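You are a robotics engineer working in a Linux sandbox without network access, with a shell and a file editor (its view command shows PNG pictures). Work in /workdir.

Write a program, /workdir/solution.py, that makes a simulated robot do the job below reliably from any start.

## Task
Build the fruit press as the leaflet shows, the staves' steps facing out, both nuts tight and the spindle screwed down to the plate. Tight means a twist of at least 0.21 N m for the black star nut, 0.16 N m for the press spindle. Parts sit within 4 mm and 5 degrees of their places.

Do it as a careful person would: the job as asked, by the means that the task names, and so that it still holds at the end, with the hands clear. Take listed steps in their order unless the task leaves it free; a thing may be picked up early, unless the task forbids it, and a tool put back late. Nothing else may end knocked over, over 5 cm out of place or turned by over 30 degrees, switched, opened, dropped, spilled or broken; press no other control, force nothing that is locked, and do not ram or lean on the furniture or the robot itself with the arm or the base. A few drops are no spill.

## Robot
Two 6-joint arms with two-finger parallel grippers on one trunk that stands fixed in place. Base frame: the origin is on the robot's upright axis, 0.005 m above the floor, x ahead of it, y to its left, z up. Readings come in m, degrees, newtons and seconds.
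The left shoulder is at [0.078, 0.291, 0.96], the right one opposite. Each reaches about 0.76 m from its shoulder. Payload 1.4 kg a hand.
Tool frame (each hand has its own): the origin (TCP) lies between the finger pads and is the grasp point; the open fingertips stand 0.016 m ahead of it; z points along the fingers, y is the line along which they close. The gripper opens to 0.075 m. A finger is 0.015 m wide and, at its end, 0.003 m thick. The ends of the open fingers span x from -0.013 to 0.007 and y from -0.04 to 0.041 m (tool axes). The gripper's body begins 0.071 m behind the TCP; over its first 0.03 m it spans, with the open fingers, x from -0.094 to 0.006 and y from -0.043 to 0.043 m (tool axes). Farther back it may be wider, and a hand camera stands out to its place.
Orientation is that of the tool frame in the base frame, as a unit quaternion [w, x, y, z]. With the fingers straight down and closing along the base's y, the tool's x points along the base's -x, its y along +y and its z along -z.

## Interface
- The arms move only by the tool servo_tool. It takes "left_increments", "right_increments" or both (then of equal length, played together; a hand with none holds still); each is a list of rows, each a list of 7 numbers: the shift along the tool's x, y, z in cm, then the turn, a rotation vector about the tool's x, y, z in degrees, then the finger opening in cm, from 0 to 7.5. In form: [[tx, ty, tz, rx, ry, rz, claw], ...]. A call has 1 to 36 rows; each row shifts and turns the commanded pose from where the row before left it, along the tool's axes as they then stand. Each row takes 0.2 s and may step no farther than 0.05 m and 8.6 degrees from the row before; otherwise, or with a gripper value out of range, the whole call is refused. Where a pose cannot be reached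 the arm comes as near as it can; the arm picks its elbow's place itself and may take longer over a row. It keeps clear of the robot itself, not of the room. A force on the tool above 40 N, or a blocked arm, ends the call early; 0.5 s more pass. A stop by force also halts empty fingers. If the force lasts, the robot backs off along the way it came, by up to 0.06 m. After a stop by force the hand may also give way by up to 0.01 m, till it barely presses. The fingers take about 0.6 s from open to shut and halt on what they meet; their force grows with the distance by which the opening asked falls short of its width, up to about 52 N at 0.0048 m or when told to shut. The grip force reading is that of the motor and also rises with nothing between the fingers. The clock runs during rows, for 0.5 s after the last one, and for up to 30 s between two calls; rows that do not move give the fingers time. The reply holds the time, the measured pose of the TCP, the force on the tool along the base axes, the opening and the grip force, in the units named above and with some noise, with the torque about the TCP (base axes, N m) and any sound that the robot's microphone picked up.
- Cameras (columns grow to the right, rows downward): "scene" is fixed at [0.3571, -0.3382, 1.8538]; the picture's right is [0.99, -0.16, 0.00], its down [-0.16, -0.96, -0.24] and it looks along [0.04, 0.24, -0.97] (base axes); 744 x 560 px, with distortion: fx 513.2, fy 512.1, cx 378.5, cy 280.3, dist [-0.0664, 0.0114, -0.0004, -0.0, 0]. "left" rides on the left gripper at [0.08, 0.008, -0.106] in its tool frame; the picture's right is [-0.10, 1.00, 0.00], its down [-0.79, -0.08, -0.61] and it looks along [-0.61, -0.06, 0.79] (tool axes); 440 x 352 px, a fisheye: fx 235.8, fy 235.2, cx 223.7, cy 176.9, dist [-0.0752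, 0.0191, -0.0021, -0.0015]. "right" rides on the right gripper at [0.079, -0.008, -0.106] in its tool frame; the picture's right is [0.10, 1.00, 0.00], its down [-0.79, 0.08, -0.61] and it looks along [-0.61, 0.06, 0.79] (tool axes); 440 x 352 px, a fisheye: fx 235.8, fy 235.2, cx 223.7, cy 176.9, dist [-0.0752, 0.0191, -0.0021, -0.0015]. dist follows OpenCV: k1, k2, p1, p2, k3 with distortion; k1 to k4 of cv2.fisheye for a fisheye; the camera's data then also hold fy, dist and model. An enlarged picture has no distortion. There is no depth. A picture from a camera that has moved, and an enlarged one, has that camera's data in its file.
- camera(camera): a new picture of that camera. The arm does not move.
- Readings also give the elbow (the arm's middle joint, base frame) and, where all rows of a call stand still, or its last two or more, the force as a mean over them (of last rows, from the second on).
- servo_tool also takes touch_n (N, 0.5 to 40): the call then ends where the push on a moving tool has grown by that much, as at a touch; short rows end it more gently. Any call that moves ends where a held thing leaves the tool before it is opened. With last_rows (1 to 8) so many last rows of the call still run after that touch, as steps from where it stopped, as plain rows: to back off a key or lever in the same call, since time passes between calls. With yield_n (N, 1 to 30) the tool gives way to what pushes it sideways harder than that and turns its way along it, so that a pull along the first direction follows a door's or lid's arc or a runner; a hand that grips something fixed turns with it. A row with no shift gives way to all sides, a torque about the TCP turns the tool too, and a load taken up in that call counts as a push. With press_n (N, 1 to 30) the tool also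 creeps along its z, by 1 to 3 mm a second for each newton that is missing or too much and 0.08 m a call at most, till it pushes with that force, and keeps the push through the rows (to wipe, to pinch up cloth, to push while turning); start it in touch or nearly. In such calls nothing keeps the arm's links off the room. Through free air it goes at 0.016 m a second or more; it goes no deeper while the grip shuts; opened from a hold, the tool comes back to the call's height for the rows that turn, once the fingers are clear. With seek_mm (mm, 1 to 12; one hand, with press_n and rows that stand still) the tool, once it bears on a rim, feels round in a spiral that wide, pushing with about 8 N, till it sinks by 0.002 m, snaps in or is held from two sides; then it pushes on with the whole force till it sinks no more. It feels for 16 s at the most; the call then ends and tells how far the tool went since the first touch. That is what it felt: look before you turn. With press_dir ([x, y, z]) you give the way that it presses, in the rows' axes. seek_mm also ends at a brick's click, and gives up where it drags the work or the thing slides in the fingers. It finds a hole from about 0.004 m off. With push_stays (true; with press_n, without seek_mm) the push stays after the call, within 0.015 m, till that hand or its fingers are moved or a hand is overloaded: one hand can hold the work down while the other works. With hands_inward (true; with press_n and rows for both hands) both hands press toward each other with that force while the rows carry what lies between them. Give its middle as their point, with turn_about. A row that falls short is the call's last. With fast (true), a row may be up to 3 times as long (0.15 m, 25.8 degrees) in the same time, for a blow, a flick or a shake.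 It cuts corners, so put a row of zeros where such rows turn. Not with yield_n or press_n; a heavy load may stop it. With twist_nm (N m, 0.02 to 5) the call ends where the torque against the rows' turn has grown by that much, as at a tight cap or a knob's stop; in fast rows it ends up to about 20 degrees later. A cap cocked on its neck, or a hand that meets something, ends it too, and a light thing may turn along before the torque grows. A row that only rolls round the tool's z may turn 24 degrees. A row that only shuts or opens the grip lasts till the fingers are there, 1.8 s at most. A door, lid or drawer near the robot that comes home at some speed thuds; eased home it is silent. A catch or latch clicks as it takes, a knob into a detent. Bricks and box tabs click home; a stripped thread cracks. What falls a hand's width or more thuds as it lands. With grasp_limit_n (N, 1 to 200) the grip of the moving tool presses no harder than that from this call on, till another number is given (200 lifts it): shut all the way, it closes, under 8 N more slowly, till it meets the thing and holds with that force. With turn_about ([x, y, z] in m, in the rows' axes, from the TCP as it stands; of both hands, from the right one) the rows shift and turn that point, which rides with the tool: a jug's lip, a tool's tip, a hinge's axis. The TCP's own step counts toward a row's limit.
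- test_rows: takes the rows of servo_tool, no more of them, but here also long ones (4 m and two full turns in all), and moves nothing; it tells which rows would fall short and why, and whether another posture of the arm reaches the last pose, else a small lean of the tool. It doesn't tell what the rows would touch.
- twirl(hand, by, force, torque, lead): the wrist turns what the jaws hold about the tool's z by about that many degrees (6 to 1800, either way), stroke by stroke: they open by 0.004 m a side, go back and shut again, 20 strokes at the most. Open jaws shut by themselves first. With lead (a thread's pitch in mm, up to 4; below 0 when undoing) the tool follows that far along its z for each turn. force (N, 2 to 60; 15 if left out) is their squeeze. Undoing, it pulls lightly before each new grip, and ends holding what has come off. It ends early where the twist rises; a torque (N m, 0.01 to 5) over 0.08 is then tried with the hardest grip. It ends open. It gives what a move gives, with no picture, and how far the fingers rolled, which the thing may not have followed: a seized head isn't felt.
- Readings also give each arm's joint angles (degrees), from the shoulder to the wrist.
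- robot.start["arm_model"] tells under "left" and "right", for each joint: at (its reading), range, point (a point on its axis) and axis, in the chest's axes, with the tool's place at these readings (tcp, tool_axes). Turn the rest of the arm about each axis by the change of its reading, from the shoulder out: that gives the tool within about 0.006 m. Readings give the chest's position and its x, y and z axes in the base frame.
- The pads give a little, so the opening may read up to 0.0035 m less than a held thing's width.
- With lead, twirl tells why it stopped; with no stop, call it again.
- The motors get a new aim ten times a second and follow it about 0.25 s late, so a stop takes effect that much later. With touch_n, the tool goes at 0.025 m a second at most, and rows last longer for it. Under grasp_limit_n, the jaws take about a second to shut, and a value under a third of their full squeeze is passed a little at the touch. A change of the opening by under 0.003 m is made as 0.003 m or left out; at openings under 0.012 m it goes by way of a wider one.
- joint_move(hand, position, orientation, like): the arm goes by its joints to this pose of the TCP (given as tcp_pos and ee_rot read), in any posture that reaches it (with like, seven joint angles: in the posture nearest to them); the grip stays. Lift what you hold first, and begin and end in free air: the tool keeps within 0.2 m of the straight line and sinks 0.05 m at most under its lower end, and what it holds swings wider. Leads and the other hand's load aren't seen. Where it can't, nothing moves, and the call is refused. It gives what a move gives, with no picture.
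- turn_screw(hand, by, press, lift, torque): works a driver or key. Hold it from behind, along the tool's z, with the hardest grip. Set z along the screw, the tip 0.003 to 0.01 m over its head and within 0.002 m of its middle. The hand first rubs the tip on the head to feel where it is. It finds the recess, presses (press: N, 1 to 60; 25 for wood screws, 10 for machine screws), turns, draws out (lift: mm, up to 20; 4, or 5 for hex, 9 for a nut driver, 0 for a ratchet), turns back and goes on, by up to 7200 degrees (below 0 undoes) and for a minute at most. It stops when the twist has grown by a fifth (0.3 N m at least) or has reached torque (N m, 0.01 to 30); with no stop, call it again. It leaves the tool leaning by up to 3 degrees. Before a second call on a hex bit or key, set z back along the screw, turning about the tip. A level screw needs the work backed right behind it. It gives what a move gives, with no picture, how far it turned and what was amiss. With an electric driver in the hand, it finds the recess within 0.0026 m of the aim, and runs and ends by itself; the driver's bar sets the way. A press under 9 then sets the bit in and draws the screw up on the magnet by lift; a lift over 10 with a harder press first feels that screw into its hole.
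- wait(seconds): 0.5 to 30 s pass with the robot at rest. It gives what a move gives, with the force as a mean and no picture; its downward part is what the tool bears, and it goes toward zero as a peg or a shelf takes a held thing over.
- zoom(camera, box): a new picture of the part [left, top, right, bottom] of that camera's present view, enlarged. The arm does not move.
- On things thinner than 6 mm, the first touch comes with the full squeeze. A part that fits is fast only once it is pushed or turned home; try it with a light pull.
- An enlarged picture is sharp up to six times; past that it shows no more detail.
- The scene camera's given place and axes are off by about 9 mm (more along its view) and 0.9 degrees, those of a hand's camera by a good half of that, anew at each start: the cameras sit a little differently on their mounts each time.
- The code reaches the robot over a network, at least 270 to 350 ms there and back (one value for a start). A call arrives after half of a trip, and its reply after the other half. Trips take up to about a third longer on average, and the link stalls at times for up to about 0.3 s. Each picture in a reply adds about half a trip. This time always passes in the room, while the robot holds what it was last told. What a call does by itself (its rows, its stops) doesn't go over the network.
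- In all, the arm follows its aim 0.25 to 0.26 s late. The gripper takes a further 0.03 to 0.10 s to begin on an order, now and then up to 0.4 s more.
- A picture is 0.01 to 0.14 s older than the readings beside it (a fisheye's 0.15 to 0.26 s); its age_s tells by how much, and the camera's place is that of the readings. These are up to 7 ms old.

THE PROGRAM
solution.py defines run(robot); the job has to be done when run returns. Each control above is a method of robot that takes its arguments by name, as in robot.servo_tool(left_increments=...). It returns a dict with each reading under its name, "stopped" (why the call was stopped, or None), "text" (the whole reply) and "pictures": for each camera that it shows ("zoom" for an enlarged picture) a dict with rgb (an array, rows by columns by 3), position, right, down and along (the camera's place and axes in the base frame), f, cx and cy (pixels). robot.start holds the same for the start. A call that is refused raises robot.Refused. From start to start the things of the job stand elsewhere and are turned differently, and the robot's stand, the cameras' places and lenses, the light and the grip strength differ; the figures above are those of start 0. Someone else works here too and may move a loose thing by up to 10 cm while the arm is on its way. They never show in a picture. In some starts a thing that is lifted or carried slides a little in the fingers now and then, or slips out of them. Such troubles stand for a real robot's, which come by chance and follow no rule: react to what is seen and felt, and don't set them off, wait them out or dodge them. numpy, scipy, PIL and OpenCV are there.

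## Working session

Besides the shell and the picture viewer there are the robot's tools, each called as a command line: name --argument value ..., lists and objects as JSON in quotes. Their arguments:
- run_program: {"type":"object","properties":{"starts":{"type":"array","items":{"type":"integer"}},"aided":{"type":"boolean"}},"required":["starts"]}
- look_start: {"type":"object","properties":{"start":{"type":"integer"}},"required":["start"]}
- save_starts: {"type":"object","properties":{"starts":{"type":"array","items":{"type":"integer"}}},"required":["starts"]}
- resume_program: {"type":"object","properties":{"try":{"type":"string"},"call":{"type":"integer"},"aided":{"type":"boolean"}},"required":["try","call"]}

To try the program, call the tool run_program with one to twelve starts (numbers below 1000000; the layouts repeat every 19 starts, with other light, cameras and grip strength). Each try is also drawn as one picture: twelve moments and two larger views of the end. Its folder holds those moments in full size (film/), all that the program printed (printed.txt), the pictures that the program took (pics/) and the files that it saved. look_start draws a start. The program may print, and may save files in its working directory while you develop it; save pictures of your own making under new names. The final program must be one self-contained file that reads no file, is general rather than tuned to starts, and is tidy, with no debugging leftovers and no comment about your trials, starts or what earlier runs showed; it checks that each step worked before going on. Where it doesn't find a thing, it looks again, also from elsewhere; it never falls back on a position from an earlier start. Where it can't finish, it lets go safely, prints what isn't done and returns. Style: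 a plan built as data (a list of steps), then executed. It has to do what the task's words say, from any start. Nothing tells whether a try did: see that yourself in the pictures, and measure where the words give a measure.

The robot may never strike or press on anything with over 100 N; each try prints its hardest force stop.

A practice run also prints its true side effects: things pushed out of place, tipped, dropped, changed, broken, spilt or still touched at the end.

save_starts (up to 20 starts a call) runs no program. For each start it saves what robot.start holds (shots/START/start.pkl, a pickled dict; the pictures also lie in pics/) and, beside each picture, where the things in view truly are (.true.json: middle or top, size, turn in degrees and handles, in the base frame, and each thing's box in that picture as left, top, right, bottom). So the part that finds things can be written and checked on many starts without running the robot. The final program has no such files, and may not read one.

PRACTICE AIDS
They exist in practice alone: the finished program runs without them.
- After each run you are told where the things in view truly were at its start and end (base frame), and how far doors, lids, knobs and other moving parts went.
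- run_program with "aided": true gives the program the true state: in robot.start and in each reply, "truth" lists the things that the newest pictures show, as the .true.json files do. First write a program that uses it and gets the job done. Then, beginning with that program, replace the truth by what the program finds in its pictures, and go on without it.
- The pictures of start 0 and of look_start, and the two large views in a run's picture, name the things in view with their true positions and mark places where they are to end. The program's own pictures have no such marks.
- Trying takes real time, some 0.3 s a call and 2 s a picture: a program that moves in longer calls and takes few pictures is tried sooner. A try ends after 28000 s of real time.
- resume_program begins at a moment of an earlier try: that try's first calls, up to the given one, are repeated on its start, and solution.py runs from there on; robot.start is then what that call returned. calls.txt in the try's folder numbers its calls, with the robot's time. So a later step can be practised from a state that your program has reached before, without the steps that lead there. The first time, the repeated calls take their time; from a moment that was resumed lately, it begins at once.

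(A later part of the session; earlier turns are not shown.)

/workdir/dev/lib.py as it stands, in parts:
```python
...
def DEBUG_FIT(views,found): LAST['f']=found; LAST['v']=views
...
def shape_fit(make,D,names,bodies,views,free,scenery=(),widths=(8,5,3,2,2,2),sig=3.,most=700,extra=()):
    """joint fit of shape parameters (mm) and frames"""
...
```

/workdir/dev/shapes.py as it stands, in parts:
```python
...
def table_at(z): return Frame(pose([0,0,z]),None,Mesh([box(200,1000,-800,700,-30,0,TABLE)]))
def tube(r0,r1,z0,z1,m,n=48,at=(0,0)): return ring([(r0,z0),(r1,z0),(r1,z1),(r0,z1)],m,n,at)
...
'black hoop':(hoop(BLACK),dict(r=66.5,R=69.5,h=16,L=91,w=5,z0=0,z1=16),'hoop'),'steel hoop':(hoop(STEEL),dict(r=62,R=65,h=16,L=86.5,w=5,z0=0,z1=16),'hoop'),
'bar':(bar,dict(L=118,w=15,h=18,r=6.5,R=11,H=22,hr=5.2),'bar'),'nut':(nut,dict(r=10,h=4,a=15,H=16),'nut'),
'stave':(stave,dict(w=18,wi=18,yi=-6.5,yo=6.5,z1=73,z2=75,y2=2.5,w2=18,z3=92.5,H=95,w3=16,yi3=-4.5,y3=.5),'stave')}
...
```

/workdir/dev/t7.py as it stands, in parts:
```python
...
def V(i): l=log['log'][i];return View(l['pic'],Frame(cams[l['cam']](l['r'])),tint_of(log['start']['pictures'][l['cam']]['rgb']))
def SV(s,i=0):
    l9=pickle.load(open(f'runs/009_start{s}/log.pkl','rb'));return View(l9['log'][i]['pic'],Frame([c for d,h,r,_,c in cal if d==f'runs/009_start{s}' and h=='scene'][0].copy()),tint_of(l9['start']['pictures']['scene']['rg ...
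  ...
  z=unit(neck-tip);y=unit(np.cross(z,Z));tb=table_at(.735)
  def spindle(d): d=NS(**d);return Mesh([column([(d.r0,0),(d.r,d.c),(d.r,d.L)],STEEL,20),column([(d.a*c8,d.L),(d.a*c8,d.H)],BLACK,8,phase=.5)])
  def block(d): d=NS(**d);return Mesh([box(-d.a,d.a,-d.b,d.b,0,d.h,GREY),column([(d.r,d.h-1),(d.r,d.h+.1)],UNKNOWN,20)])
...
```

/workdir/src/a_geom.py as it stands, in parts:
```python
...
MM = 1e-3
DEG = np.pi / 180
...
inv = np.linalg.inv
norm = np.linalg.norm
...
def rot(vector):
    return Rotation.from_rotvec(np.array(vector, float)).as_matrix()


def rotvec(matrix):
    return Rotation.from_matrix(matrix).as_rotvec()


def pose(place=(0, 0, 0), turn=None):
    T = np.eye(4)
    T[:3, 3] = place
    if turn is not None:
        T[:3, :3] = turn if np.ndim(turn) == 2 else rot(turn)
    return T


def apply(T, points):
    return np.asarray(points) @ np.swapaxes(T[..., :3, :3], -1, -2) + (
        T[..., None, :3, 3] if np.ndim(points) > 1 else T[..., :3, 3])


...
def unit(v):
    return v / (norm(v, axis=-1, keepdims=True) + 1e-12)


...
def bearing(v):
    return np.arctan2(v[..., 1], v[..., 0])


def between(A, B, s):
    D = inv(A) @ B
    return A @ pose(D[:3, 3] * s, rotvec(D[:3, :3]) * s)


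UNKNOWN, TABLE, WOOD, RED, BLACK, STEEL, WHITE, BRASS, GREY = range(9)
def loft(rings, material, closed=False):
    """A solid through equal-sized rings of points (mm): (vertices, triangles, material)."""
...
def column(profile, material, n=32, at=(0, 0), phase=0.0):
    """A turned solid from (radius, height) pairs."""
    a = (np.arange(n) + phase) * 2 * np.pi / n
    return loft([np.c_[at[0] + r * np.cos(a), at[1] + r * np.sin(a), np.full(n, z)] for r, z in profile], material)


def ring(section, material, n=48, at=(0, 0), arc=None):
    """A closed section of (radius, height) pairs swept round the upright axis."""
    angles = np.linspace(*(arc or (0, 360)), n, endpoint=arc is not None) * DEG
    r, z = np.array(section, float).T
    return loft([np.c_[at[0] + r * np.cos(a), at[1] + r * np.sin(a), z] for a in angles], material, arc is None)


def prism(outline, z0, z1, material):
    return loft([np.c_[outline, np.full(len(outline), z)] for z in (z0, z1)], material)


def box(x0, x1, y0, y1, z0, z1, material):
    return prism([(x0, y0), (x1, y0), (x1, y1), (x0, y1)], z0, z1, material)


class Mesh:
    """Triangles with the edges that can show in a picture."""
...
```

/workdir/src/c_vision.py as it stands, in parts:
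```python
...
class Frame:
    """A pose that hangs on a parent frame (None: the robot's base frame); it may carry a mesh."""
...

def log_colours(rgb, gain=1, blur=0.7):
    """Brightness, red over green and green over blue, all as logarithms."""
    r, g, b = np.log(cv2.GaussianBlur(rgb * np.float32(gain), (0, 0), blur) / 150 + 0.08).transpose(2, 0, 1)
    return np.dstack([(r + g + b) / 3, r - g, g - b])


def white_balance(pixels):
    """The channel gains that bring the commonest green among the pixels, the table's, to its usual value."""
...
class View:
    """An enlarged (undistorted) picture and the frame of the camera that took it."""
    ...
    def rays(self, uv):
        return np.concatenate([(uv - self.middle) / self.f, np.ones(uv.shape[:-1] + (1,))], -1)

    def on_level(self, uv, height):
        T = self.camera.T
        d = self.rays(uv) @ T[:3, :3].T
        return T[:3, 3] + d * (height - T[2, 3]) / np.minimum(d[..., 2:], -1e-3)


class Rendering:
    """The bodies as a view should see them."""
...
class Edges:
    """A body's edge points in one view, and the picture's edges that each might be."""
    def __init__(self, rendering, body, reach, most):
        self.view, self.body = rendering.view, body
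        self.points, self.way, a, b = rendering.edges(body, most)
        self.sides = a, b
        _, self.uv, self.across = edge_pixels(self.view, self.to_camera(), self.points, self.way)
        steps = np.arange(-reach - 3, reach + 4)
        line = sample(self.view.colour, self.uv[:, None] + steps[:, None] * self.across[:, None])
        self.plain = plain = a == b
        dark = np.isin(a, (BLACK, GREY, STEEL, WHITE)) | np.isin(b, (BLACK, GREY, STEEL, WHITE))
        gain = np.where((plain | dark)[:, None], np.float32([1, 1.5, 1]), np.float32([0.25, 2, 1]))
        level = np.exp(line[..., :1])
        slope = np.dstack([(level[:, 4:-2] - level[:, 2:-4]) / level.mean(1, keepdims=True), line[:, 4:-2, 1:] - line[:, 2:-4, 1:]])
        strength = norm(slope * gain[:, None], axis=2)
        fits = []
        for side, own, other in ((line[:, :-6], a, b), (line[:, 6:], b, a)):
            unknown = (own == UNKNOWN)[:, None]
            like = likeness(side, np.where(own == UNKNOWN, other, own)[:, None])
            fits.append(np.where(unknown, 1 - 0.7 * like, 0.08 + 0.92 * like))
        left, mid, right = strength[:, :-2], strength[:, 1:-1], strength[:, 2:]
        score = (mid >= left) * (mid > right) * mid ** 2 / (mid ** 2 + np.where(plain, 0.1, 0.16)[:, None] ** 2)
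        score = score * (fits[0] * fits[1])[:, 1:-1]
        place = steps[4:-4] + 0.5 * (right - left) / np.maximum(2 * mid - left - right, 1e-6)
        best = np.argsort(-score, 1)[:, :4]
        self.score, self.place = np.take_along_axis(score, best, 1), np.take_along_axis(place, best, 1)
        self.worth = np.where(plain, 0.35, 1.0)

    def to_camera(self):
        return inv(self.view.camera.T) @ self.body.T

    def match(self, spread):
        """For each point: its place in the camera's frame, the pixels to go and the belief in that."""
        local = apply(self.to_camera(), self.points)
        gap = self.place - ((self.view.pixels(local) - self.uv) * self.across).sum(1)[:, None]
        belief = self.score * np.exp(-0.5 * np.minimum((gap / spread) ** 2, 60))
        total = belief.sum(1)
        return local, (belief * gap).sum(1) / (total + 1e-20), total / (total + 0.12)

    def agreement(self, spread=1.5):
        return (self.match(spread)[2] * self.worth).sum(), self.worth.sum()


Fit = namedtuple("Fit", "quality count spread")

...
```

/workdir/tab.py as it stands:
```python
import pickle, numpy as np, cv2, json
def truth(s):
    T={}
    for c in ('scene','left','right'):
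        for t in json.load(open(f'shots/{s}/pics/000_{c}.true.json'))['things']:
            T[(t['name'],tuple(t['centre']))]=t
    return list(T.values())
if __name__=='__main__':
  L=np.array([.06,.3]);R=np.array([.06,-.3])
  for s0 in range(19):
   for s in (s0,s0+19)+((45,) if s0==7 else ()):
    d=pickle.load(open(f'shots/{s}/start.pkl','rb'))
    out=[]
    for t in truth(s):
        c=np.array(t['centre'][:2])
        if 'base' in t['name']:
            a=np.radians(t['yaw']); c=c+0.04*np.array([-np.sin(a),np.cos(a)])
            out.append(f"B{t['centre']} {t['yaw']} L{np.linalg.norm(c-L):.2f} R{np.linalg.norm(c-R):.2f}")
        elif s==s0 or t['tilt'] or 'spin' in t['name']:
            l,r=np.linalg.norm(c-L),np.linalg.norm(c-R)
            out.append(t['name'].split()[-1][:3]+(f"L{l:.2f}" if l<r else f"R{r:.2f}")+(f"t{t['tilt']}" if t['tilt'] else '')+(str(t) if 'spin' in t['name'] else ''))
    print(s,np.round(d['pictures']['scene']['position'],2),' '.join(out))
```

View /workdir/v/a.png

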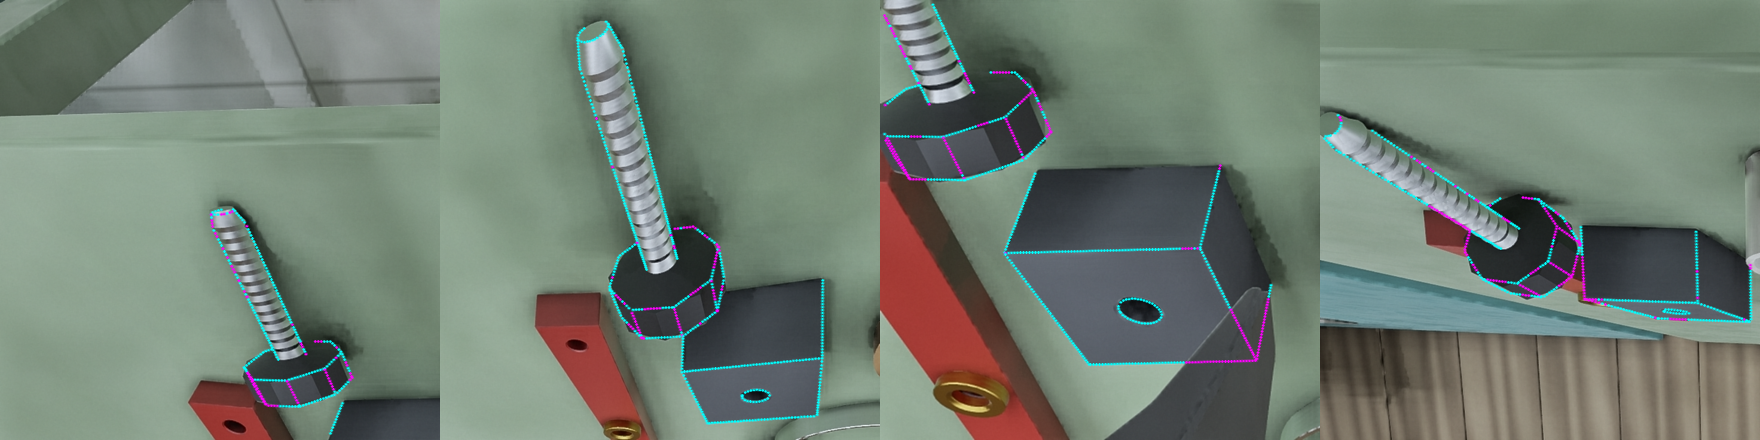

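View /workdir/v/b.png

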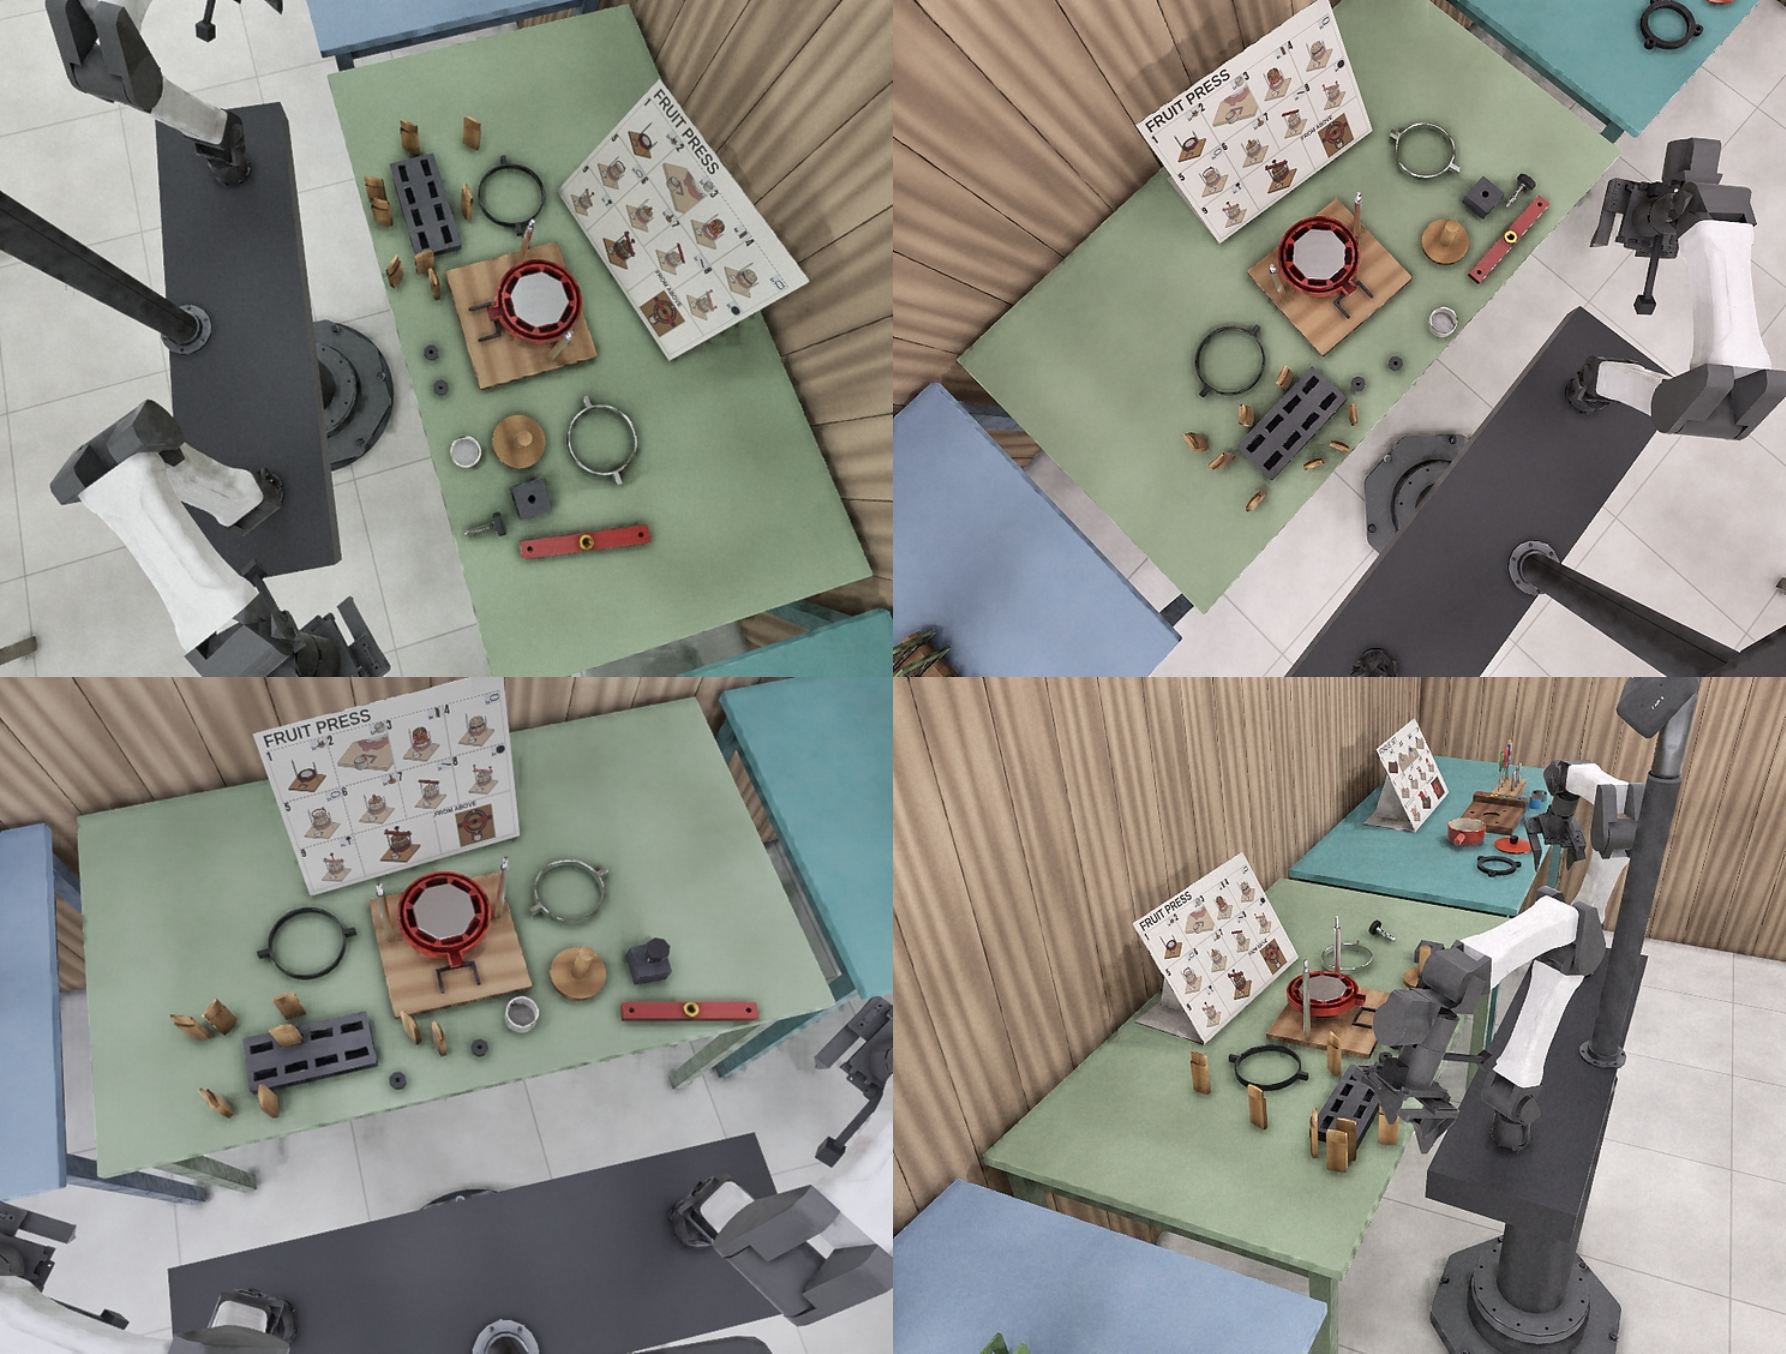

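```bash
cd /workdir && sed -i 's/,BLACK,8,phase=.5)\])/,BLACK,8)])/' dev/t7.py dev/shapes.py && sed -i 's/a=15,H=16/a=14,H=16,hr=4.2/; s/(d.a\*c8,d.H)\],BLACK,8)\])/(d.a*c8,d.H)],BLACK,8),column([(d.hr,d.H-1),(d.hr,d.H+.1)],GREY,16)])/' dev/shapes.py && python dev/t7.py 1 | tail -8 && python dev/shapes.py nut && cat > dev/t8.py <<'E'
exec(open('dev/t7.py').read());np.set_printoptions(precision=3)
def P_(v,pts,off,z): return v.on_level((np.array(pts,float)-off+.5)/1.2-.5,z)
def sides(c): return norm(c-np.roll(c,-1,0),axis=1)
for s,off,tb,lf,rk,sl in ((0,(0,0),[(328,76),(628,5),(871,574)],[(561,190),(670,359),(809,280),(660,81)],[(390,164),(430,154),(453,246),(412,256)],[(157,107),(277,102),(334,565)]),
   (3,(893,0),[(1618,152),(1201,611),(958,360)],[(1220,241),(1378,147),None,(1135,118)],[(1238,440),(1315,367),(1345,398),(1268,474)],[(1577,307),(1655,370)]),
   (14,(0,677),[(100,1178),(77,813),(697,698),(836,1002)],[(310,895),(519,836),None,(254,730)],[(244,1039),(367,1012),(377,1059),(251,1087)],[(168,1268),(752,1133)])):
    v=SV(s);z=tab.truth(s)[0]['foot_top_z'][0];c=P_(v,tb,off,z);print(s,'table',sides(c),c[:,:2].ravel());a=P_(v,lf[:2],off,z+.004);print(' leaflet',sides(a)[0],a[:,:2].ravel())
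    u=unit(a[1]-a[0]);T=v.camera.T;d=T[:3,:3]@v.rays((np.array(lf[3],float)-off)/1.2);p=T[:3,3]+d*((a[0]-T[:3,3])@u)/(d@u);print('  top',(p-a[0])@np.cross(Z,u),p[2]-z)
    print(' rack',sides(P_(v,rk,off,z+.03)),' slab',P_(v,sl,off,.893)[:,:2].ravel())
v=SV(20);off=(893,677);z=tab.truth(20)[0]['foot_top_z'][0];a=P_(v,[(1205,1043),(1299,958),(1135,1027)],off,z+.003);u=unit(a[1]-a[0]);T=v.camera.T;d=T[:3,:3]@v.rays((np.array((1133,924.))-off)/1.2);p=T[:3,3]+d*((a[0]-T[:3,3])@u)/(d@u);print(sides(a),'top',(p-a[0])@np.cross(Z,u),p[2]-z)
print('slab',P_(v,[(1428,1160),(1585,1190),(1600,1055)],off,.893),P_(v,[(1428,1197)],off,.84))
print('mast',P_(SV(0),[(187,327)],(0,0),.893))
def rack(d): d=NS(**d);return Mesh([box(-d.a,d.a,-d.b,d.b,0,d.h,GREY)]+[box(i*d.px-d.w,i*d.px+d.w,j*d.py-d.t,j*d.py+d.t,d.h-1,d.h+.1,BLACK) for i in(-1.5,-.5,.5,1.5) for j in(-.5,.5)])
c=P_(SV(0),[(390,164),(430,154),(453,246),(412,256)],(0,0),.765);D=dict(a=106,b=43,h=30,px=52,py=42,w=19,t=8);rk=Frame(pose([*c.mean(0)[:2],.735],[0,0,bearing(c[1]-c[2])]),None,rack(D))
vs=[SV(0)]+[V(i) for i in(54,59,64,56,61,57)];fit(vs,[rk],{rk:[.003,.003,0,0,0,.03]})
F=shape_fit(rack,D,list(D),[rk],vs,{v.camera:[.002]*3+[.003]*3 for v in vs}|{rk:[.003,.003,1e-5,1e-5,1e-5,.05]},[table_at(.735)],widths=(8,5,3,2,2))
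E
python dev/t8.py
```

```text
r0=3.86(0.12) r=5.61(0.03) c=4.87(0.49) L=60.20(0.18) a=19.14(0.04) H=72.02(0.19)
q [0.71 0.81 0.72 0.65 0.81 0.72 0.7  0.7  0.79]
a=29.34(0.06) b=29.44(0.11) h=34.74(0.67) r=6.56(0.10)
q [0.73 0.82 0.72 0.66 0.82 0.73 0.71 0.7  0.81]
[[-254.52  107.38  961.09  377.89]
 [ -32.19 -994.21  102.55 -430.99]
 [ 966.53   -4.84  256.5   738.87]
 [   0.      0.      0.   1000.  ]]
nut []
r=8.78(1.32) h=5.30(1.19) a=13.93(0.02) H=16.35(1.18) hr=4.37(0.03)
q [0.83 0.84 0.68 0.67 0.71 0.65 0.66 0.7  0.65]
    right [ 0.38 -0.16  0.74] [ 2.01 -0.2  -3.78]
    right [ 0.38 -0.16  0.74] [ 2.45  2.44 -2.28]
0 table [0.712 1.287 1.468] [ 0.254  0.572  0.962  0.649  1.095 -0.631]
 leaflet 0.41489119566004656 [ 0.704  0.212  0.836 -0.181]
  top 0.13950774179912848 0.264192280156921
 rack [0.086 0.211 0.085 0.209]  slab [-0.054  0.43   0.167  0.404  0.169 -0.428]
3 table [1.283 0.704 1.465] [ 0.287 -0.828  0.343  0.454  1.046  0.425]
 leaflet 0.4021009701673498 [ 0.813 -0.108  0.696 -0.493]
  top 1.349110902532723 -1.341066190748585
 rack [0.205 0.086 0.207 0.088]  slab [ 0.171 -0.413 -0.002 -0.408]
14 table [0.726 1.295 0.709 1.29 ] [ 0.333  0.574  1.059  0.588  1.066 -0.707  0.357 -0.715]
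 leaflet 0.4176037309493826 [ 0.773  0.164  0.813 -0.252]
  top 0.18320458075011212 0.23547648190977766
 rack [0.212 0.086 0.212 0.086]  slab [ 0.161  0.415  0.16  -0.412]
[0.414 0.47  0.177] top 0.15272680041196587 0.25948024545108606
slab [[ 0.161  0.451  0.893]
 [-0.079  0.417  0.893]
 [-0.045  0.061  0.893]] [[0.149 0.478 0.84 ]]
mast [[-0.028 -0.007  0.893]]
a=106.84(0.63) b=47.55(0.28) h=23.86(1.45) px=51.32(0.31) py=46.98(0.31) w=18.62(0.12) t=7.34(0.05)
q [0.83 0.8  0.85 0.83 0.85 0.86 0.76]
```

```bash
cd /workdir && mkdir -p old && cp -r src dev old/ && rm -f old/dev/*.pkl && python - <<'E'
s=open('src/a_geom.py').read()
s=s.replace("return Rotation.from_rotvec(np.array(vector, float)).as_matrix()","return cv2.Rodrigues(np.array(vector, float))[0]")
s=s.replace('''def between(A, B, s):
    D = inv(A) @ B
    return A @ pose(D[:3, 3] * s, rotvec(D[:3, :3]) * s)
''','''def adjoint(T):
    A = np.zeros((6, 6))
    A[:3, :3] = A[3:, 3:] = T[:3, :3]
    x, y, z = T[:3, 3]
    A[:3, 3:] = np.array([[0, -z, y], [z, 0, -x], [-y, x, 0]]) @ T[:3, :3]
    return A


def axis_turn(axis, angle):
    R = np.zeros(np.shape(angle) + (3, 3))
    i, j = (axis + 1) % 3, (axis + 2) % 3
    R[..., axis, axis] = 1
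    R[..., i, i] = R[..., j, j] = np.cos(angle)
    R[..., j, i] = np.sin(angle)
    R[..., i, j] = -R[..., j, i]
    return R


def poses(place, R):
    T = np.zeros(np.broadcast_shapes(np.shape(place)[:-1], R.shape[:-2]) + (4, 4))
    T[..., :3, :3], T[..., :3, 3], T[..., 3, 3] = R, place, 1
    return T


def yawed(angle, place=(0, 0, 0)):
    return poses(place, axis_turn(2, angle))


def tool_axes(heading, lean, roll=0.0):
    """Fingers down, swung up by `lean` toward `heading`, then rolled about themselves."""
    return axis_turn(2, heading) @ axis_turn(1, np.pi - np.asarray(lean)) @ axis_turn(2, roll)


def grid(*values):
    return np.stack(np.meshgrid(*values, indexing="ij"), -1).reshape(-1, len(values))
''')
s=s.replace('''def prism(outline, z0, z1, material):
    return loft([np.c_[outline, np.full(len(outline), z)] for z in (z0, z1)], material)


def box(x0, x1, y0, y1, z0, z1, material):
    return prism([(x0, y0), (x1, y0), (x1, y1), (x0, y1)], z0, z1, material)
''','''def tube(r0, r1, z0, z1, material, n=48, arc=None):
    return ring([(r0, z0), (r1, z0), (r1, z1), (r0, z1)], material, n, arc)


def box(x0, x1, y0, y1, z0, z1, material):
    return loft([[(x0, y0, z), (x1, y0, z), (x1, y1, z), (x0, y1, z)] for z in (z0, z1)], material)
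''').replace("def ring(section, material, n=48, at=(0, 0), arc=None)","def ring(section, material, n=48, arc=None)").replace("np.c_[at[0] + r * np.cos(a), at[1] + r * np.sin(a), z] for a in angles","np.c_[r * np.cos(a), r * np.sin(a), z] for a in angles")
s+='''
    def scatter(self, count):
        """Points spread evenly over the faces, with the face that each lies on."""
        rng = np.random.default_rng(0)
        a, b, c = corners = self.points[self.faces].transpose(1, 0, 2)
        area = norm(np.cross(b - a, c - a), axis=1)
        face = rng.choice(len(area), 30 * count, p=area / area.sum())
        points = np.einsum("nk,knj->nj", rng.dirichlet([0.5] * 3, len(face)), corners[:, face])
        chosen, distance = [], norm(points - self.centre, axis=1) + 1
        for _ in range(count):
            chosen.append(distance.argmax())
            distance = np.minimum(distance, norm(points - points[chosen[-1]], axis=1))
        return points[chosen], face[chosen]


def slab(x0, x1, y0, y1, z0, z1, tilt=0):
    """The distance function of a box (mm), which may be tilted about the x axis."""
    low, high, R = np.array([x0, y0, z0]) * MM, np.array([x1, y1, z1]) * MM, rot(tilt * DEG * X)
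    return lambda p: beyond(np.abs(p @ R - (low + high) / 2) - (high - low) / 2)


def drum(r0, r1, z0, z1, x=0):
    """The distance function of an upright tube (mm), solid where r0 is 0."""
    low, high = np.array([r0 or -r1, z0]) * MM, np.array([r1, z1]) * MM
    return lambda p: beyond(np.abs(np.stack([np.hypot(p[..., 0] - x * MM, p[..., 1]), p[..., 2]], -1)
                                   - (low + high) / 2) - (high - low) / 2)


def beyond(excess):
    return norm(np.maximum(excess, 0), axis=-1) + np.minimum(excess.max(-1), 0)
'''
open('src/a_geom.py','w').write(s)

s=open('src/c_vision.py').read()
s=s.replace('''def log_colours(''','''class Belief:
    """The joint covariance of the errors of some frames (shifts along and turns about their own axes)."""

    def __init__(self):
        self.slots, self.P = {}, np.zeros((0, 0))

    def loosen(self, frame, mm, degrees, axes=None, keep=1.0):
        """Add doubt about a frame, given in its own axes or in those of the pose `axes`."""
        if frame not in self.slots:
            self.slots[frame] = slice(len(self.P), len(self.P) + 6)
            self.P = np.pad(self.P, (0, 6))
        slot = self.slots[frame]
        self.P[slot] *= keep
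        self.P[:, slot] *= keep
        spread = np.r_[np.ones(3) * mm * MM, np.ones(3) * degrees * DEG]
        A = (np.eye(6) if axes is None else adjoint(inv(frame.T) @ axes)) * spread
        self.P[slot, slot] += A @ A.T
        return self

    def reset(self, frame, mm, degrees, axes=None):
        return self.loosen(frame, mm, degrees, axes, keep=0.0)

    def link(self, frame, other):
        """How the errors move `frame` against `other`, in the axes of `frame`."""
        A, back = np.zeros((6, len(self.P))), inv(frame.T)
        mine, theirs = set(frame.chain()), set(other.chain())
        for part in (mine ^ theirs) & self.slots.keys():
            A[:, self.slots[part]] = adjoint(back @ part.T) * (1 if part in mine else -1)
        return A

    def doubt(self, frame, other, point=(0, 0, 0)):
        """The deviation (m) of a point of `frame` against `other`."""
        A = (adjoint(inv(pose(point))) @ self.link(frame, other))[:3]
        return np.sqrt(np.trace(A @ self.P @ A.T))

    def move(self, step):
        for frame, slot in self.slots.items():
            if step[slot].any():
                frame.local = frame.local @ pose(step[slot][:3], step[slot][3:])

    def save(self):
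        return self.P.copy(), [frame.local for frame in self.slots]

    def restore(self, saved):
        self.P = saved[0].copy()
        for frame, local in zip(self.slots, saved[1]):
            frame.local = local


def log_colours(''',1)
s=s[:s.index('Fit = namedtuple')]+'''Fit = namedtuple("Fit", "quality count")


def fit(belief, views, bodies, scenery=(), reach=0.006, most=300):
    """Update the belief till the bodies' edges, which may be `reach` off, lie on those of the pictures.

    Gives for each body the share of its visible edges that were found, and how many are visible.
    """
    everything = list(dict.fromkeys([*bodies, *scenery]))
    moved, found = np.zeros(len(belief.P)), []
    for width in [reach / 2.2 ** k for k in range(8) if reach / 2.2 ** k > 0.0012] + [0.0005]:
        found = []
        for view in views:
            shown = [body for body in bodies if view.shows(body)]
            rendering = shown and Rendering(view, [b for b in everything if any(view.overlap(b, s) for s in shown)])
            for body in shown:
                scale = view.f / max(view.disc(body)[2], 0.08)
                pixels = float(np.clip(width * scale, 2, 45))
                edges = Edges(rendering, body, int(1.3 * pixels) + 3, most if width < 0.003 else most // 2)
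                if len(edges.points) > 5:
                    found.append((edges, pixels, 0.0003 * scale))
        if not found:
            break
        A = np.vstack([belief.link(edges.body, edges.view.camera) for edges, _, _ in found])
        PA = belief.P @ A.T
        S, H, g = A @ PA, np.zeros((len(A), len(A))), np.zeros(len(A))
        for shrink in (0.7, 0.6, 0.5, 0.45, 0.4):
            for k, (edges, pixels, rough) in zip(range(0, len(A), 6), found):
                spread = max(pixels * shrink, 0.9)
                local, gap, sure = edges.match(spread)
                J = edges.jacobian(local)
                weight = sure * edges.worth / ((spread ** 2 + rough ** 2) * (2 + len(gap) / 40))
                H[k:k + 6, k:k + 6], g[k:k + 6] = J.T @ (J * weight[:, None]), J.T @ (weight * gap)
            gain = PA @ inv(np.eye(len(A)) + H @ S)
            step = gain @ (g + H @ A @ moved) - moved
            belief.move(step)
            moved += step
    else:
        P = belief.P - gain @ H @ PA.T
        belief.P = (P + P.T) / 2
    DEBUG_FIT(views, found)  # DEV
    sums = {b: np.sum([e.agreement(max(1.5, r)) for e, _, r in found if e.body is b] + [(0, 1e-9)], 0) for b in bodies}
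    return {body: Fit(hits / count, count) for body, (hits, count) in sums.items()}
'''
s=s.replace('''    def agreement(self, spread=1.5):
        return (self.match(spread)[2] * self.worth).sum(), self.worth.sum()
''','''    def agreement(self, spread):
        return (self.match(spread)[2] * self.worth).sum(), self.worth.sum()

    def jacobian(self, local):
        """Pixels that each point moves across its edge for a small move of the body."""
        push = np.c_[self.across, -(self.across * local[:, :2]).sum(1) / local[:, 2]] * self.view.f / local[:, 2:]
        push = push @ self.to_camera()[:3, :3]
        return np.c_[push, np.cross(self.points, push)]
''')
s=s.replace('''    def on_level(''','''    def disc(self, body):
        """The direction to a body, the angle that it spans from there, and its depth."""
        centre = apply(inv(self.camera.T) @ body.T, body.mesh.centre)
        share = body.mesh.radius / norm(centre)
        return unit(centre), np.arcsin(share) if share < 1 else np.pi, centre[2]

    def shows(self, body):
        way, span, _ = self.disc(body)
        rays = unit(self.rays(self.size * np.array([(0.5, 0.5), (0, 0), (0, 1), (1, 0), (1, 1)])))
        return np.arccos(min(way @ rays[0], 1)) < span + np.arccos((rays @ rays[0]).min())

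    def overlap(self, a, b):
        (way_a, span_a, _), (way_b, span_b, _) = self.disc(a), self.disc(b)
        return np.arccos(min(way_a @ way_b, 1)) < span_a + span_b

    def on_level(''')
s=s.replace("        self.sides = a, b\n","").replace("self.plain = plain = a == b","plain = a == b")
s=s.replace("belief = self.score * np.exp(-0.5 * np.minimum((gap / spread) ** 2, 60))\n        total = belief.sum(1)\n        return local, (belief * gap)","weight = self.score * np.exp(-0.5 * np.minimum((gap / spread) ** 2, 60))\n        total = weight.sum(1)\n        return local, (weight * gap)").replace("and the belief in that","and how sure that is")
s+='''

class Eye:
    """One of the robot's cameras."""

    def __init__(self, robot, name, frame):
        picture = robot.start["pictures"][name]
        self.robot, self.name, self.frame = robot, name, frame
        self.size = np.array(picture["rgb"].shape[1::-1])
        self.focal = np.array([picture["f"], picture.get("fy", picture["f"])])
        self.middle = np.array([picture["cx"], picture["cy"]])
        self.fisheye, self.bend = picture.get("model") == "fisheye", picture.get("dist", (0, 0))[:2]
        w, h = self.size // 6
        gain = white_balance(cv2.blur(picture["rgb"], (4, 4))[h:-h, w:-w].reshape(-1, 3))
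        self.gain = np.ones(3) if gain is None else gain

    def pixels(self, local):
        off = norm(local[..., :2], axis=-1, keepdims=True) + 1e-9
        angle = np.minimum(np.arctan2(off, local[..., 2:]), 1.4 if self.fisheye else 1.0)
        r = angle if self.fisheye else np.tan(angle)
        return local[..., :2] / off * r * (1 + self.bend[0] * r ** 2 + self.bend[1] * r ** 4) * self.focal + self.middle

    def zoom(self, low, high):
        box = [int(v) for v in (*low, *high)]
        return View(self.robot.zoom(camera=self.name, box=box)["pictures"]["zoom"], self.frame, self.gain)

    def whole(self):
        return self.zoom(self.size * (0.1 if self.fisheye else 0, 0), self.size * ((0.9, 0.75) if self.fisheye else 1))

    def at(self, points, margin=0.01):
        """An enlarged view of the points, or None if they are out of sight."""
        local = apply(inv(self.frame.T), points)
        uv = self.pixels(local)
        uv = uv[np.all((uv > 0) & (uv < self.size), 1)]
        if len(uv) < 0.25 * len(local):
            return None
        half = np.ptp(uv, axis=0) / 2 + margin * self.focal / norm(local.mean(0))
        half = np.maximum(half, max(self.size[0] / 12, 0.7 * half.max()))
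        centre = (uv.min(0) + uv.max(0)) / 2
        return self.zoom(np.maximum(centre - half, 0), np.minimum(centre + half, self.size))


def camera_pose(picture):
    u, _, v = np.linalg.svd(np.array([picture["right"], picture["down"], picture["along"]]).T)
    return pose(picture["position"], u @ v)
'''
open('src/c_vision.py','w').write(s)
E
cat > src/b_models.py <<'E'


# ---------------------------------------------------------------- the things (sizes in mm)

# Sections of a finger in the tool's frame: z, x from, x to, inner face, outer face.
FINGER = np.array([(16, -5.2, 5.0, 0, 2.0), (13.5, -9.3, 7.3, 0, 2.2), (2, -18.4, 6.9, 0, 4.3), (-12, -31.1, 6.9, 0.7, 6.7),
                   (-24, -41.7, 7.2, 1.3, 11.3), (-36, -52.8, 7.2, 2.0, 16.3), (-48, -72.3, 6.8, 2.9, 21.9),
                   (-60, -89.5, 5.1, 3.5, 24.6)])
PAD = np.array([(x, 0, z) for z in range(-8, 17) for x in range(-20, 8)
                if np.interp(-z, -FINGER[:, 0], FINGER[:, 1]) <= x <= np.interp(-z, -FINGER[:, 0], FINGER[:, 2])]) * MM
LEANS = np.arange(-24, 85, 6) * DEG
UPRIGHT = pose()


def grips(places, headings, low, depth, width, cost=0.0, rest=UPRIGHT):
    """Grasps from above of a part in one of its resting poses, the fingertips `low` over its foot."""
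    found = []
    for place, heading, lean in itertools.product(places, headings, LEANS):
        R = tool_axes(0, lean)
        pad = PAD @ R.T
        patch = pad[pad[:, 2] < pad[:, 2].min() + depth * MM]
        tool = pose([-patch[:, 0].mean(), 0, low * MM - pad[:, 2].min()], R)
        found.append((inv(rest) @ yawed(heading * DEG, np.r_[place, 0] * MM) @ tool, width * MM, cost))
    return found


class Kind:
    """A sort of thing: how it looks, the room it takes, how it can lie and how it can be held."""

    def __init__(self, name, solids, bulk, turns=1, mass=0.0, grasps=(), rests=(), squeeze=200):
        self.name, self.mesh, self.bulk, self.turns = name, Mesh(solids), bulk, turns
        self.mass, self.rests, self.squeeze = mass, [UPRIGHT, *rests], squeeze
        self.skin = self.mesh.scatter(int(np.clip(self.mesh.radius * 1300, 30, 200)))[0]
        self.grasps, self.widths, self.costs = (np.array([g[k] for g in grasps]) for k in range(3))

    def distance(self, points):
        return np.min([piece(points) for piece in self.bulk], 0)


def base_solids():
    solids = [box(-125, 125, -149.8, 90.2, 0, 12.2, WOOD), column([(28, 12.2), (26.5, 54)], RED, 24),
              column([(81.8, 54), (81.8, 60)], RED, 48), tube(77.6, 81.85, 54, 70.8, RED, arc=(-83.6, 263.6)),
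              ring([(65.3, 60), (70.8, 60), (70.8, 75.9), (66.3, 75.9), (65.3, 74.4)], RED),
              column([(55.8, 60), (55.8, 74.2)], RED, 8, phase=0.5),
              column([(55.8, 74.2), (55.8, 75.2), (54.7, 76.2)], STEEL, 8, phase=0.5),
              box(-11.8, 11.8, -98.3, -77.6, 54, 60, RED), box(-29.5, 29.5, -86.3, -80.3, 12.2, 20, BLACK)]
    for s in (-1, 1):
        solids += [column([(7, 12.2), (7, 178)], STEEL, 20, (102 * s, 0)),
                   column([(3.9, 178), (3.9, 203.5), (2.7, 205)], STEEL, 16, (102 * s, 0)),
                   box(9.1 * s, 11.8 * s, -98.3, -77.6, 54, 70.8, RED),
                   box(29.5 * s, 35.6 * s, -126.3, -80.3, 12.2, 20, BLACK)]
    for k in range(8):
        A, B = axis_turn(2, np.array([k, k + 1]) * np.pi / 4)
        solids.append(loft([[A @ (51.1, w, z), A @ (64, w, z), B @ (64, -w, z), B @ (51.1, -w, z)]
                            for w, z in ((18.4, 60), (18.4, 74.4), (19.4, 75.9))], RED))
    return solids


def stave_section(z, half, inner, outer):
    x = np.linspace(half, -half, 7)
    return np.c_[np.r_[-half, half, x], np.r_[inner, inner, np.sqrt((58.5 + outer) ** 2 - x * x) - 58.5], np.full(9, z)]


def stave_kind():
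    sections = [(0, 18, -6.5, 6.5), (72.8, 18, -6.5, 6.5), (73, 18, -6.5, 2), (91.8, 18, -6.5, 2), (95, 16.5, -5, 0.5)]
    flat = [pose(np.array([0, 47.5 * s, 6.5]) * MM, 90 * DEG * s * X) for s in (1, -1)]
    on_edge = [pose(np.array([-47.5 * s, 0, 18]) * MM, 90 * DEG * s * Y) for s in (1, -1)]
    grasps = grips([(0, -2.25)], (0, 180), 77, 15, 8.5) + grips([(0, -3.4)], (90, -90), 78, 14, 36, 0.2)
    for s, lying, edgewise in zip((1, -1), flat, on_edge):
        grasps += grips([(0, -16 * s)], (90, -90), 2.5, 9, 36, 1.5, lying)
        grasps += grips([(37 * s, -2.25)], (0, 180), 8, 20, 8.5, 1.5, edgewise)
    return Kind("stave", [loft([stave_section(*s) for s in sections], WOOD)],
                [slab(-18, 18, -6.5, 5.5, 0, 73), slab(-18, 18, -6.5, 1.2, 73, 95)], 1, 0.03, grasps, flat + on_edge)


def hoop_kind(name, inner, outer, lug, material):
    grasps = []
    for s in (-1, 1):
        grasps += grips([(s * (outer + 14), 0)], [90 + 90 * s], 3, 13, 2 * lug)
    for angle in (a for a in range(0, 360, 15) if 25 < a % 180 < 155):
        place = (inner + outer) / 2 * axis_turn(2, angle * DEG)[:2, 0]
        grasps += grips([place], (angle + 90, angle - 90), 3, 13, outer - inner, 0.5)
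    lugs = [box(s * (outer - 0.3), s * (outer + 21.4), -lug, lug, 0, 16, material) for s in (-1, 1)]
    bulk = [drum(inner, outer, 0, 16), slab(outer, outer + 21.5, -lug, lug, 0, 16),
            slab(-outer - 21.5, -outer, -lug, lug, 0, 16)]
    return Kind(name, [tube(inner, outer, 0, 16, material, 64), *lugs], bulk, 2, 0.08, grasps)


CENTRE = [(0, 0)]
ROUND, FLATS = range(0, 360, 15), np.arange(22.5, 360, 45)
SPINDLE_LYING = pose(np.array([-45, 0, 4.2]) * MM, 75.2 * DEG * Y) @ yawed(22.5 * DEG)

BASE = Kind("base", base_solids(),
            [slab(-125, 125, -150, 90, 0, 12), drum(0, 82, 54, 71), drum(0, 71, 54, 76), drum(0, 28, 12, 54),
             slab(-12, 12, -99, -77, 54, 71), slab(-36, -29.5, -126, -80, 12, 20), slab(29.5, 36, -126, -80, 12, 20),
             *[drum(0, r, 12, top, x) for x in (-102, 102) for r, top in ((7, 178), (4, 206))]])
CUP = Kind("cup", [tube(25.5, 28, 0, 34, WHITE), column([(25.5, 0), (25.5, 2)], WHITE, 48)], [drum(0, 28, 0, 34)],
           24, 0.03, grips(CENTRE, ROUND, 14, 20, 56), squeeze=15)
STAVE = stave_kind()
BLACK_HOOP = hoop_kind("black hoop", 66.5, 69.5, 4.6, BLACK)
STEEL_HOOP = hoop_kind("steel hoop", 62.3, 64.9, 4.3, STEEL)
PLATE = Kind("plate", [column([(47.5, 0), (49.5, 2), (49.5, 14)], WOOD, 48), column([(13, 14), (13, 96)], WOOD)],
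             [drum(0, 49.5, 0, 14), drum(0, 13, 14, 96)], 24, 0.1, grips(CENTRE, ROUND, 78, 18, 26))
BAR = Kind("crossbar", [box(-117.8, 117.8, -15, 15, 0, 16, RED), tube(7.6, 13, 16, 22, BRASS, 24),
                        *[column([(4.3, 15), (4.3, 16.1)], UNKNOWN, 20, (x, 0)) for x in (-102, 102)]],
           [slab(-118, 118, -15, 15, 0, 15), drum(0, 13, 15, 22)], 2, 0.15,
           grips(CENTRE, (0, 180), 3, 13, 30) + grips(CENTRE, [a for a in ROUND if 40 < a % 180 < 140], 17, 5, 26, 3))
NUT = Kind("nut", [column([(9, 0), (9, 4.5)], BLACK, 24), column([(15, 4.5), (15, 16)], BLACK, 8),
                   column([(4.35, 15), (4.35, 16.1)], GREY, 16)], [drum(0, 15, 0, 16)],
           8, 0.015, grips(CENTRE, FLATS, 5, 11, 27.7))
SPINDLE = Kind("spindle", [column([(3.9, 0), (5.6, 5), (5.6, 60)], STEEL, 20), column([(20.7, 60), (20.7, 72)], BLACK, 8)],
               [drum(0, 6, 0, 60), drum(0, 20.5, 60, 72)], 8, 0.06,
               grips(CENTRE, FLATS, 56, 16, 38.3) + grips([(18.8, 0)], (0, 180), 11, 18, 38.3, 0.3, SPINDLE_LYING),
               [SPINDLE_LYING])
HOLDER = Kind("spindle holder", [box(-29.5, 29.5, -29.5, 29.5, 0, 35, GREY), column([(6.5, 34), (6.5, 35.1)], BLACK, 16)],
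              [slab(-30, 30, -30, 30, 0, 35)], 4)
RACK_SLOTS = grid(np.array([-1.5, -0.5, 0.5, 1.5]) * 51.3, [-23.5, 23.5])
RACK = Kind("rack", [box(-106.5, 106.5, -45, 45, 0, 25, GREY),
                     *[box(x - 18.6, x + 18.6, y - 7.3, y + 7.3, 24, 25.1, BLACK) for x, y in RACK_SLOTS]],
            [slab(-107, 107, -47, 47, 0, 26)], 2)
LEAFLET = Kind("leaflet", [loft([[(x, 0, 2), (x, 150, 260), (x, 153, 258), (x, 3, 0)] for x in (-208, 208)], WHITE)],
               [slab(-220, 220, -10, 15, 0, 310, -30), slab(-220, 220, 70, 190, 0, 130)])
BENCH = Kind("table", [box(-360, 360, -650, 650, -30, 0, TABLE)], [slab(-365, 900, -1500, 1500, -300, 0)], 2)
TRUNK = Kind("trunk", [box(-70, 170, -425, 425, 835, 893, UNKNOWN), column([(30, 893), (30, 1650)], UNKNOWN, 8, (-30, 0))],
             [slab(-70, 175, -430, 430, 825, 900), drum(0, 45, 0, 1700, -30), drum(0, 100, 0, 850)])
E
cat > src/d_kin.py <<'E'


# ---------------------------------------------------------------- kinematics, in the frame of an arm's shoulder

SHOULDER = {"left": np.array([0.06, 0.3, 0.957]), "right": np.array([0.06, -0.3, 0.957])}
READING_ROOT = {hand: pose([*place[:2], 0.96]) for hand, place in SHOULDER.items()}
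MIRROR = {"left": np.array([-1, 1, 1, 1, -1, -1]), "right": np.ones(6)}
READING_ZERO = np.array([0, 0, 0, 0, 90, 0]) * DEG
JOINT_RANGE = np.array([[-140, -85, 20, -89, -89, -119], [140, 115, 172, 89, 89, 119]]) * DEG
OFFSET, UPPER, FORE, FORE_BEND, WRIST = 0.02, 0.264, 0.25225, 13.76 * DEG, 0.074
TCP = np.array([0.044, 0, 0.1663])
JOINT_AXES = (2, 1, 1, 1, 0, 2)
JOINT_PLACES = np.array([0 * Z, OFFSET * X, UPPER * Z, FORE * rot(-FORE_BEND * Y)[:, 2], WRIST * Z, 0 * Z])


def links(q):
    """The poses of the six links and of the tool."""
    T, out = np.eye(4), []
    for axis, place, angle in zip(JOINT_AXES, JOINT_PLACES, np.moveaxis(q, -1, 0)):
        T = T @ poses(place, axis_turn(axis, angle))
        out.append(T)
    return np.array(out + [T @ pose(TCP)])


def forward(q):
    return links(q)[-1]


def jacobian(chain, point):
    """How a point that rides on the tool shifts and turns with each joint."""
    axes = chain[range(6), :3, JOINT_AXES]
    return np.c_[np.cross(axes, point - chain[:6, :3, 3]), axes].T


def inverse(T):
    """Joint angles for tool poses; a pose out of reach gives a straight elbow, which is out of range."""
    R = T[..., :3, :3]
    centre = T[..., :3, 3] - R @ TCP
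    yaw = bearing(centre)
    R = axis_turn(2, -yaw) @ R
    total = np.arctan2(R[..., 0, 2], R[..., 2, 2]) % (2 * np.pi)
    swing = -np.arcsin(np.clip(R[..., 1, 2], -1, 1))
    roll = np.arctan2(R[..., 1, 0], R[..., 1, 1])
    out = norm(centre[..., :2], axis=-1) - OFFSET - WRIST * np.sin(total)
    up = centre[..., 2] - WRIST * np.cos(total)
    bend = np.arccos(np.clip((out ** 2 + up ** 2 - UPPER ** 2 - FORE ** 2) / (2 * UPPER * FORE), -1, 1))
    shoulder = np.arctan2(out, up) - np.arctan2(FORE * np.sin(bend), UPPER + FORE * np.cos(bend))
    elbow = bend + FORE_BEND
    return np.stack([yaw, shoulder, elbow, total - shoulder - elbow, swing, roll], -1)


def awkwardness(q):
    """A cost that grows toward the joints' ends, and is infinite where too little room is left to steer."""
    room = np.minimum(q - JOINT_RANGE[0], JOINT_RANGE[1] - q) / DEG
    cost = (np.maximum(1 - room / [30, 30, 30, 20, 45, 25], 0) ** 2 * [1, 1, 2, 1, 3, 1]).sum(-1)
    return np.where((room > [3, 3, 4, 4, 10, 4]).all(-1), cost, np.inf)


def weight_torque(q):
    chain = links(q)
    masses = ((1, 1.3, JOINT_PLACES[2] / 2), (2, 1.0, JOINT_PLACES[3] / 2), (3, 0.45, JOINT_PLACES[4] / 2),
              (5, 1.15, (0.007, 0, 0.066)))
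    return sum(-9.81 * mass * jacobian(chain, apply(chain[k], at))[2] * (np.arange(6) <= k) for k, mass, at in masses)


def read_pose(reading, hand):
    w, x, y, z = reading[hand + "_ee_rot"]
    return pose(reading[hand + "_tcp_pos"], Rotation.from_quat([x, y, z, w]).as_matrix())


def read_joints(reading, hand):
    """The motors' angles, sharpened with the finer readings of the tool's and the elbow's places."""
    q = (np.delete(reading[hand + "_joint angles"], 2) * DEG - READING_ZERO) * MIRROR[hand]
    chain, T = READING_ROOT[hand] @ links(q), read_pose(reading, hand)
    tool, elbow = chain[6, :3, 3], chain[2, :3, 3]
    J = np.vstack([jacobian(chain, tool), jacobian(chain, elbow)[:3] * (np.arange(6) < 2), np.eye(6)])
    miss = np.r_[T[:3, 3] - tool, rotvec(T[:3, :3] @ chain[6, :3, :3].T), reading[hand + "_elbow"] - elbow, np.zeros(6)]
    weight = 1 / np.repeat([0.1, 0.9, 0.3, 0.6, 0.6], 3)
    return q + np.linalg.lstsq(J * weight[:, None], miss * weight, rcond=None)[0]
E
```

```text
(no output)
```

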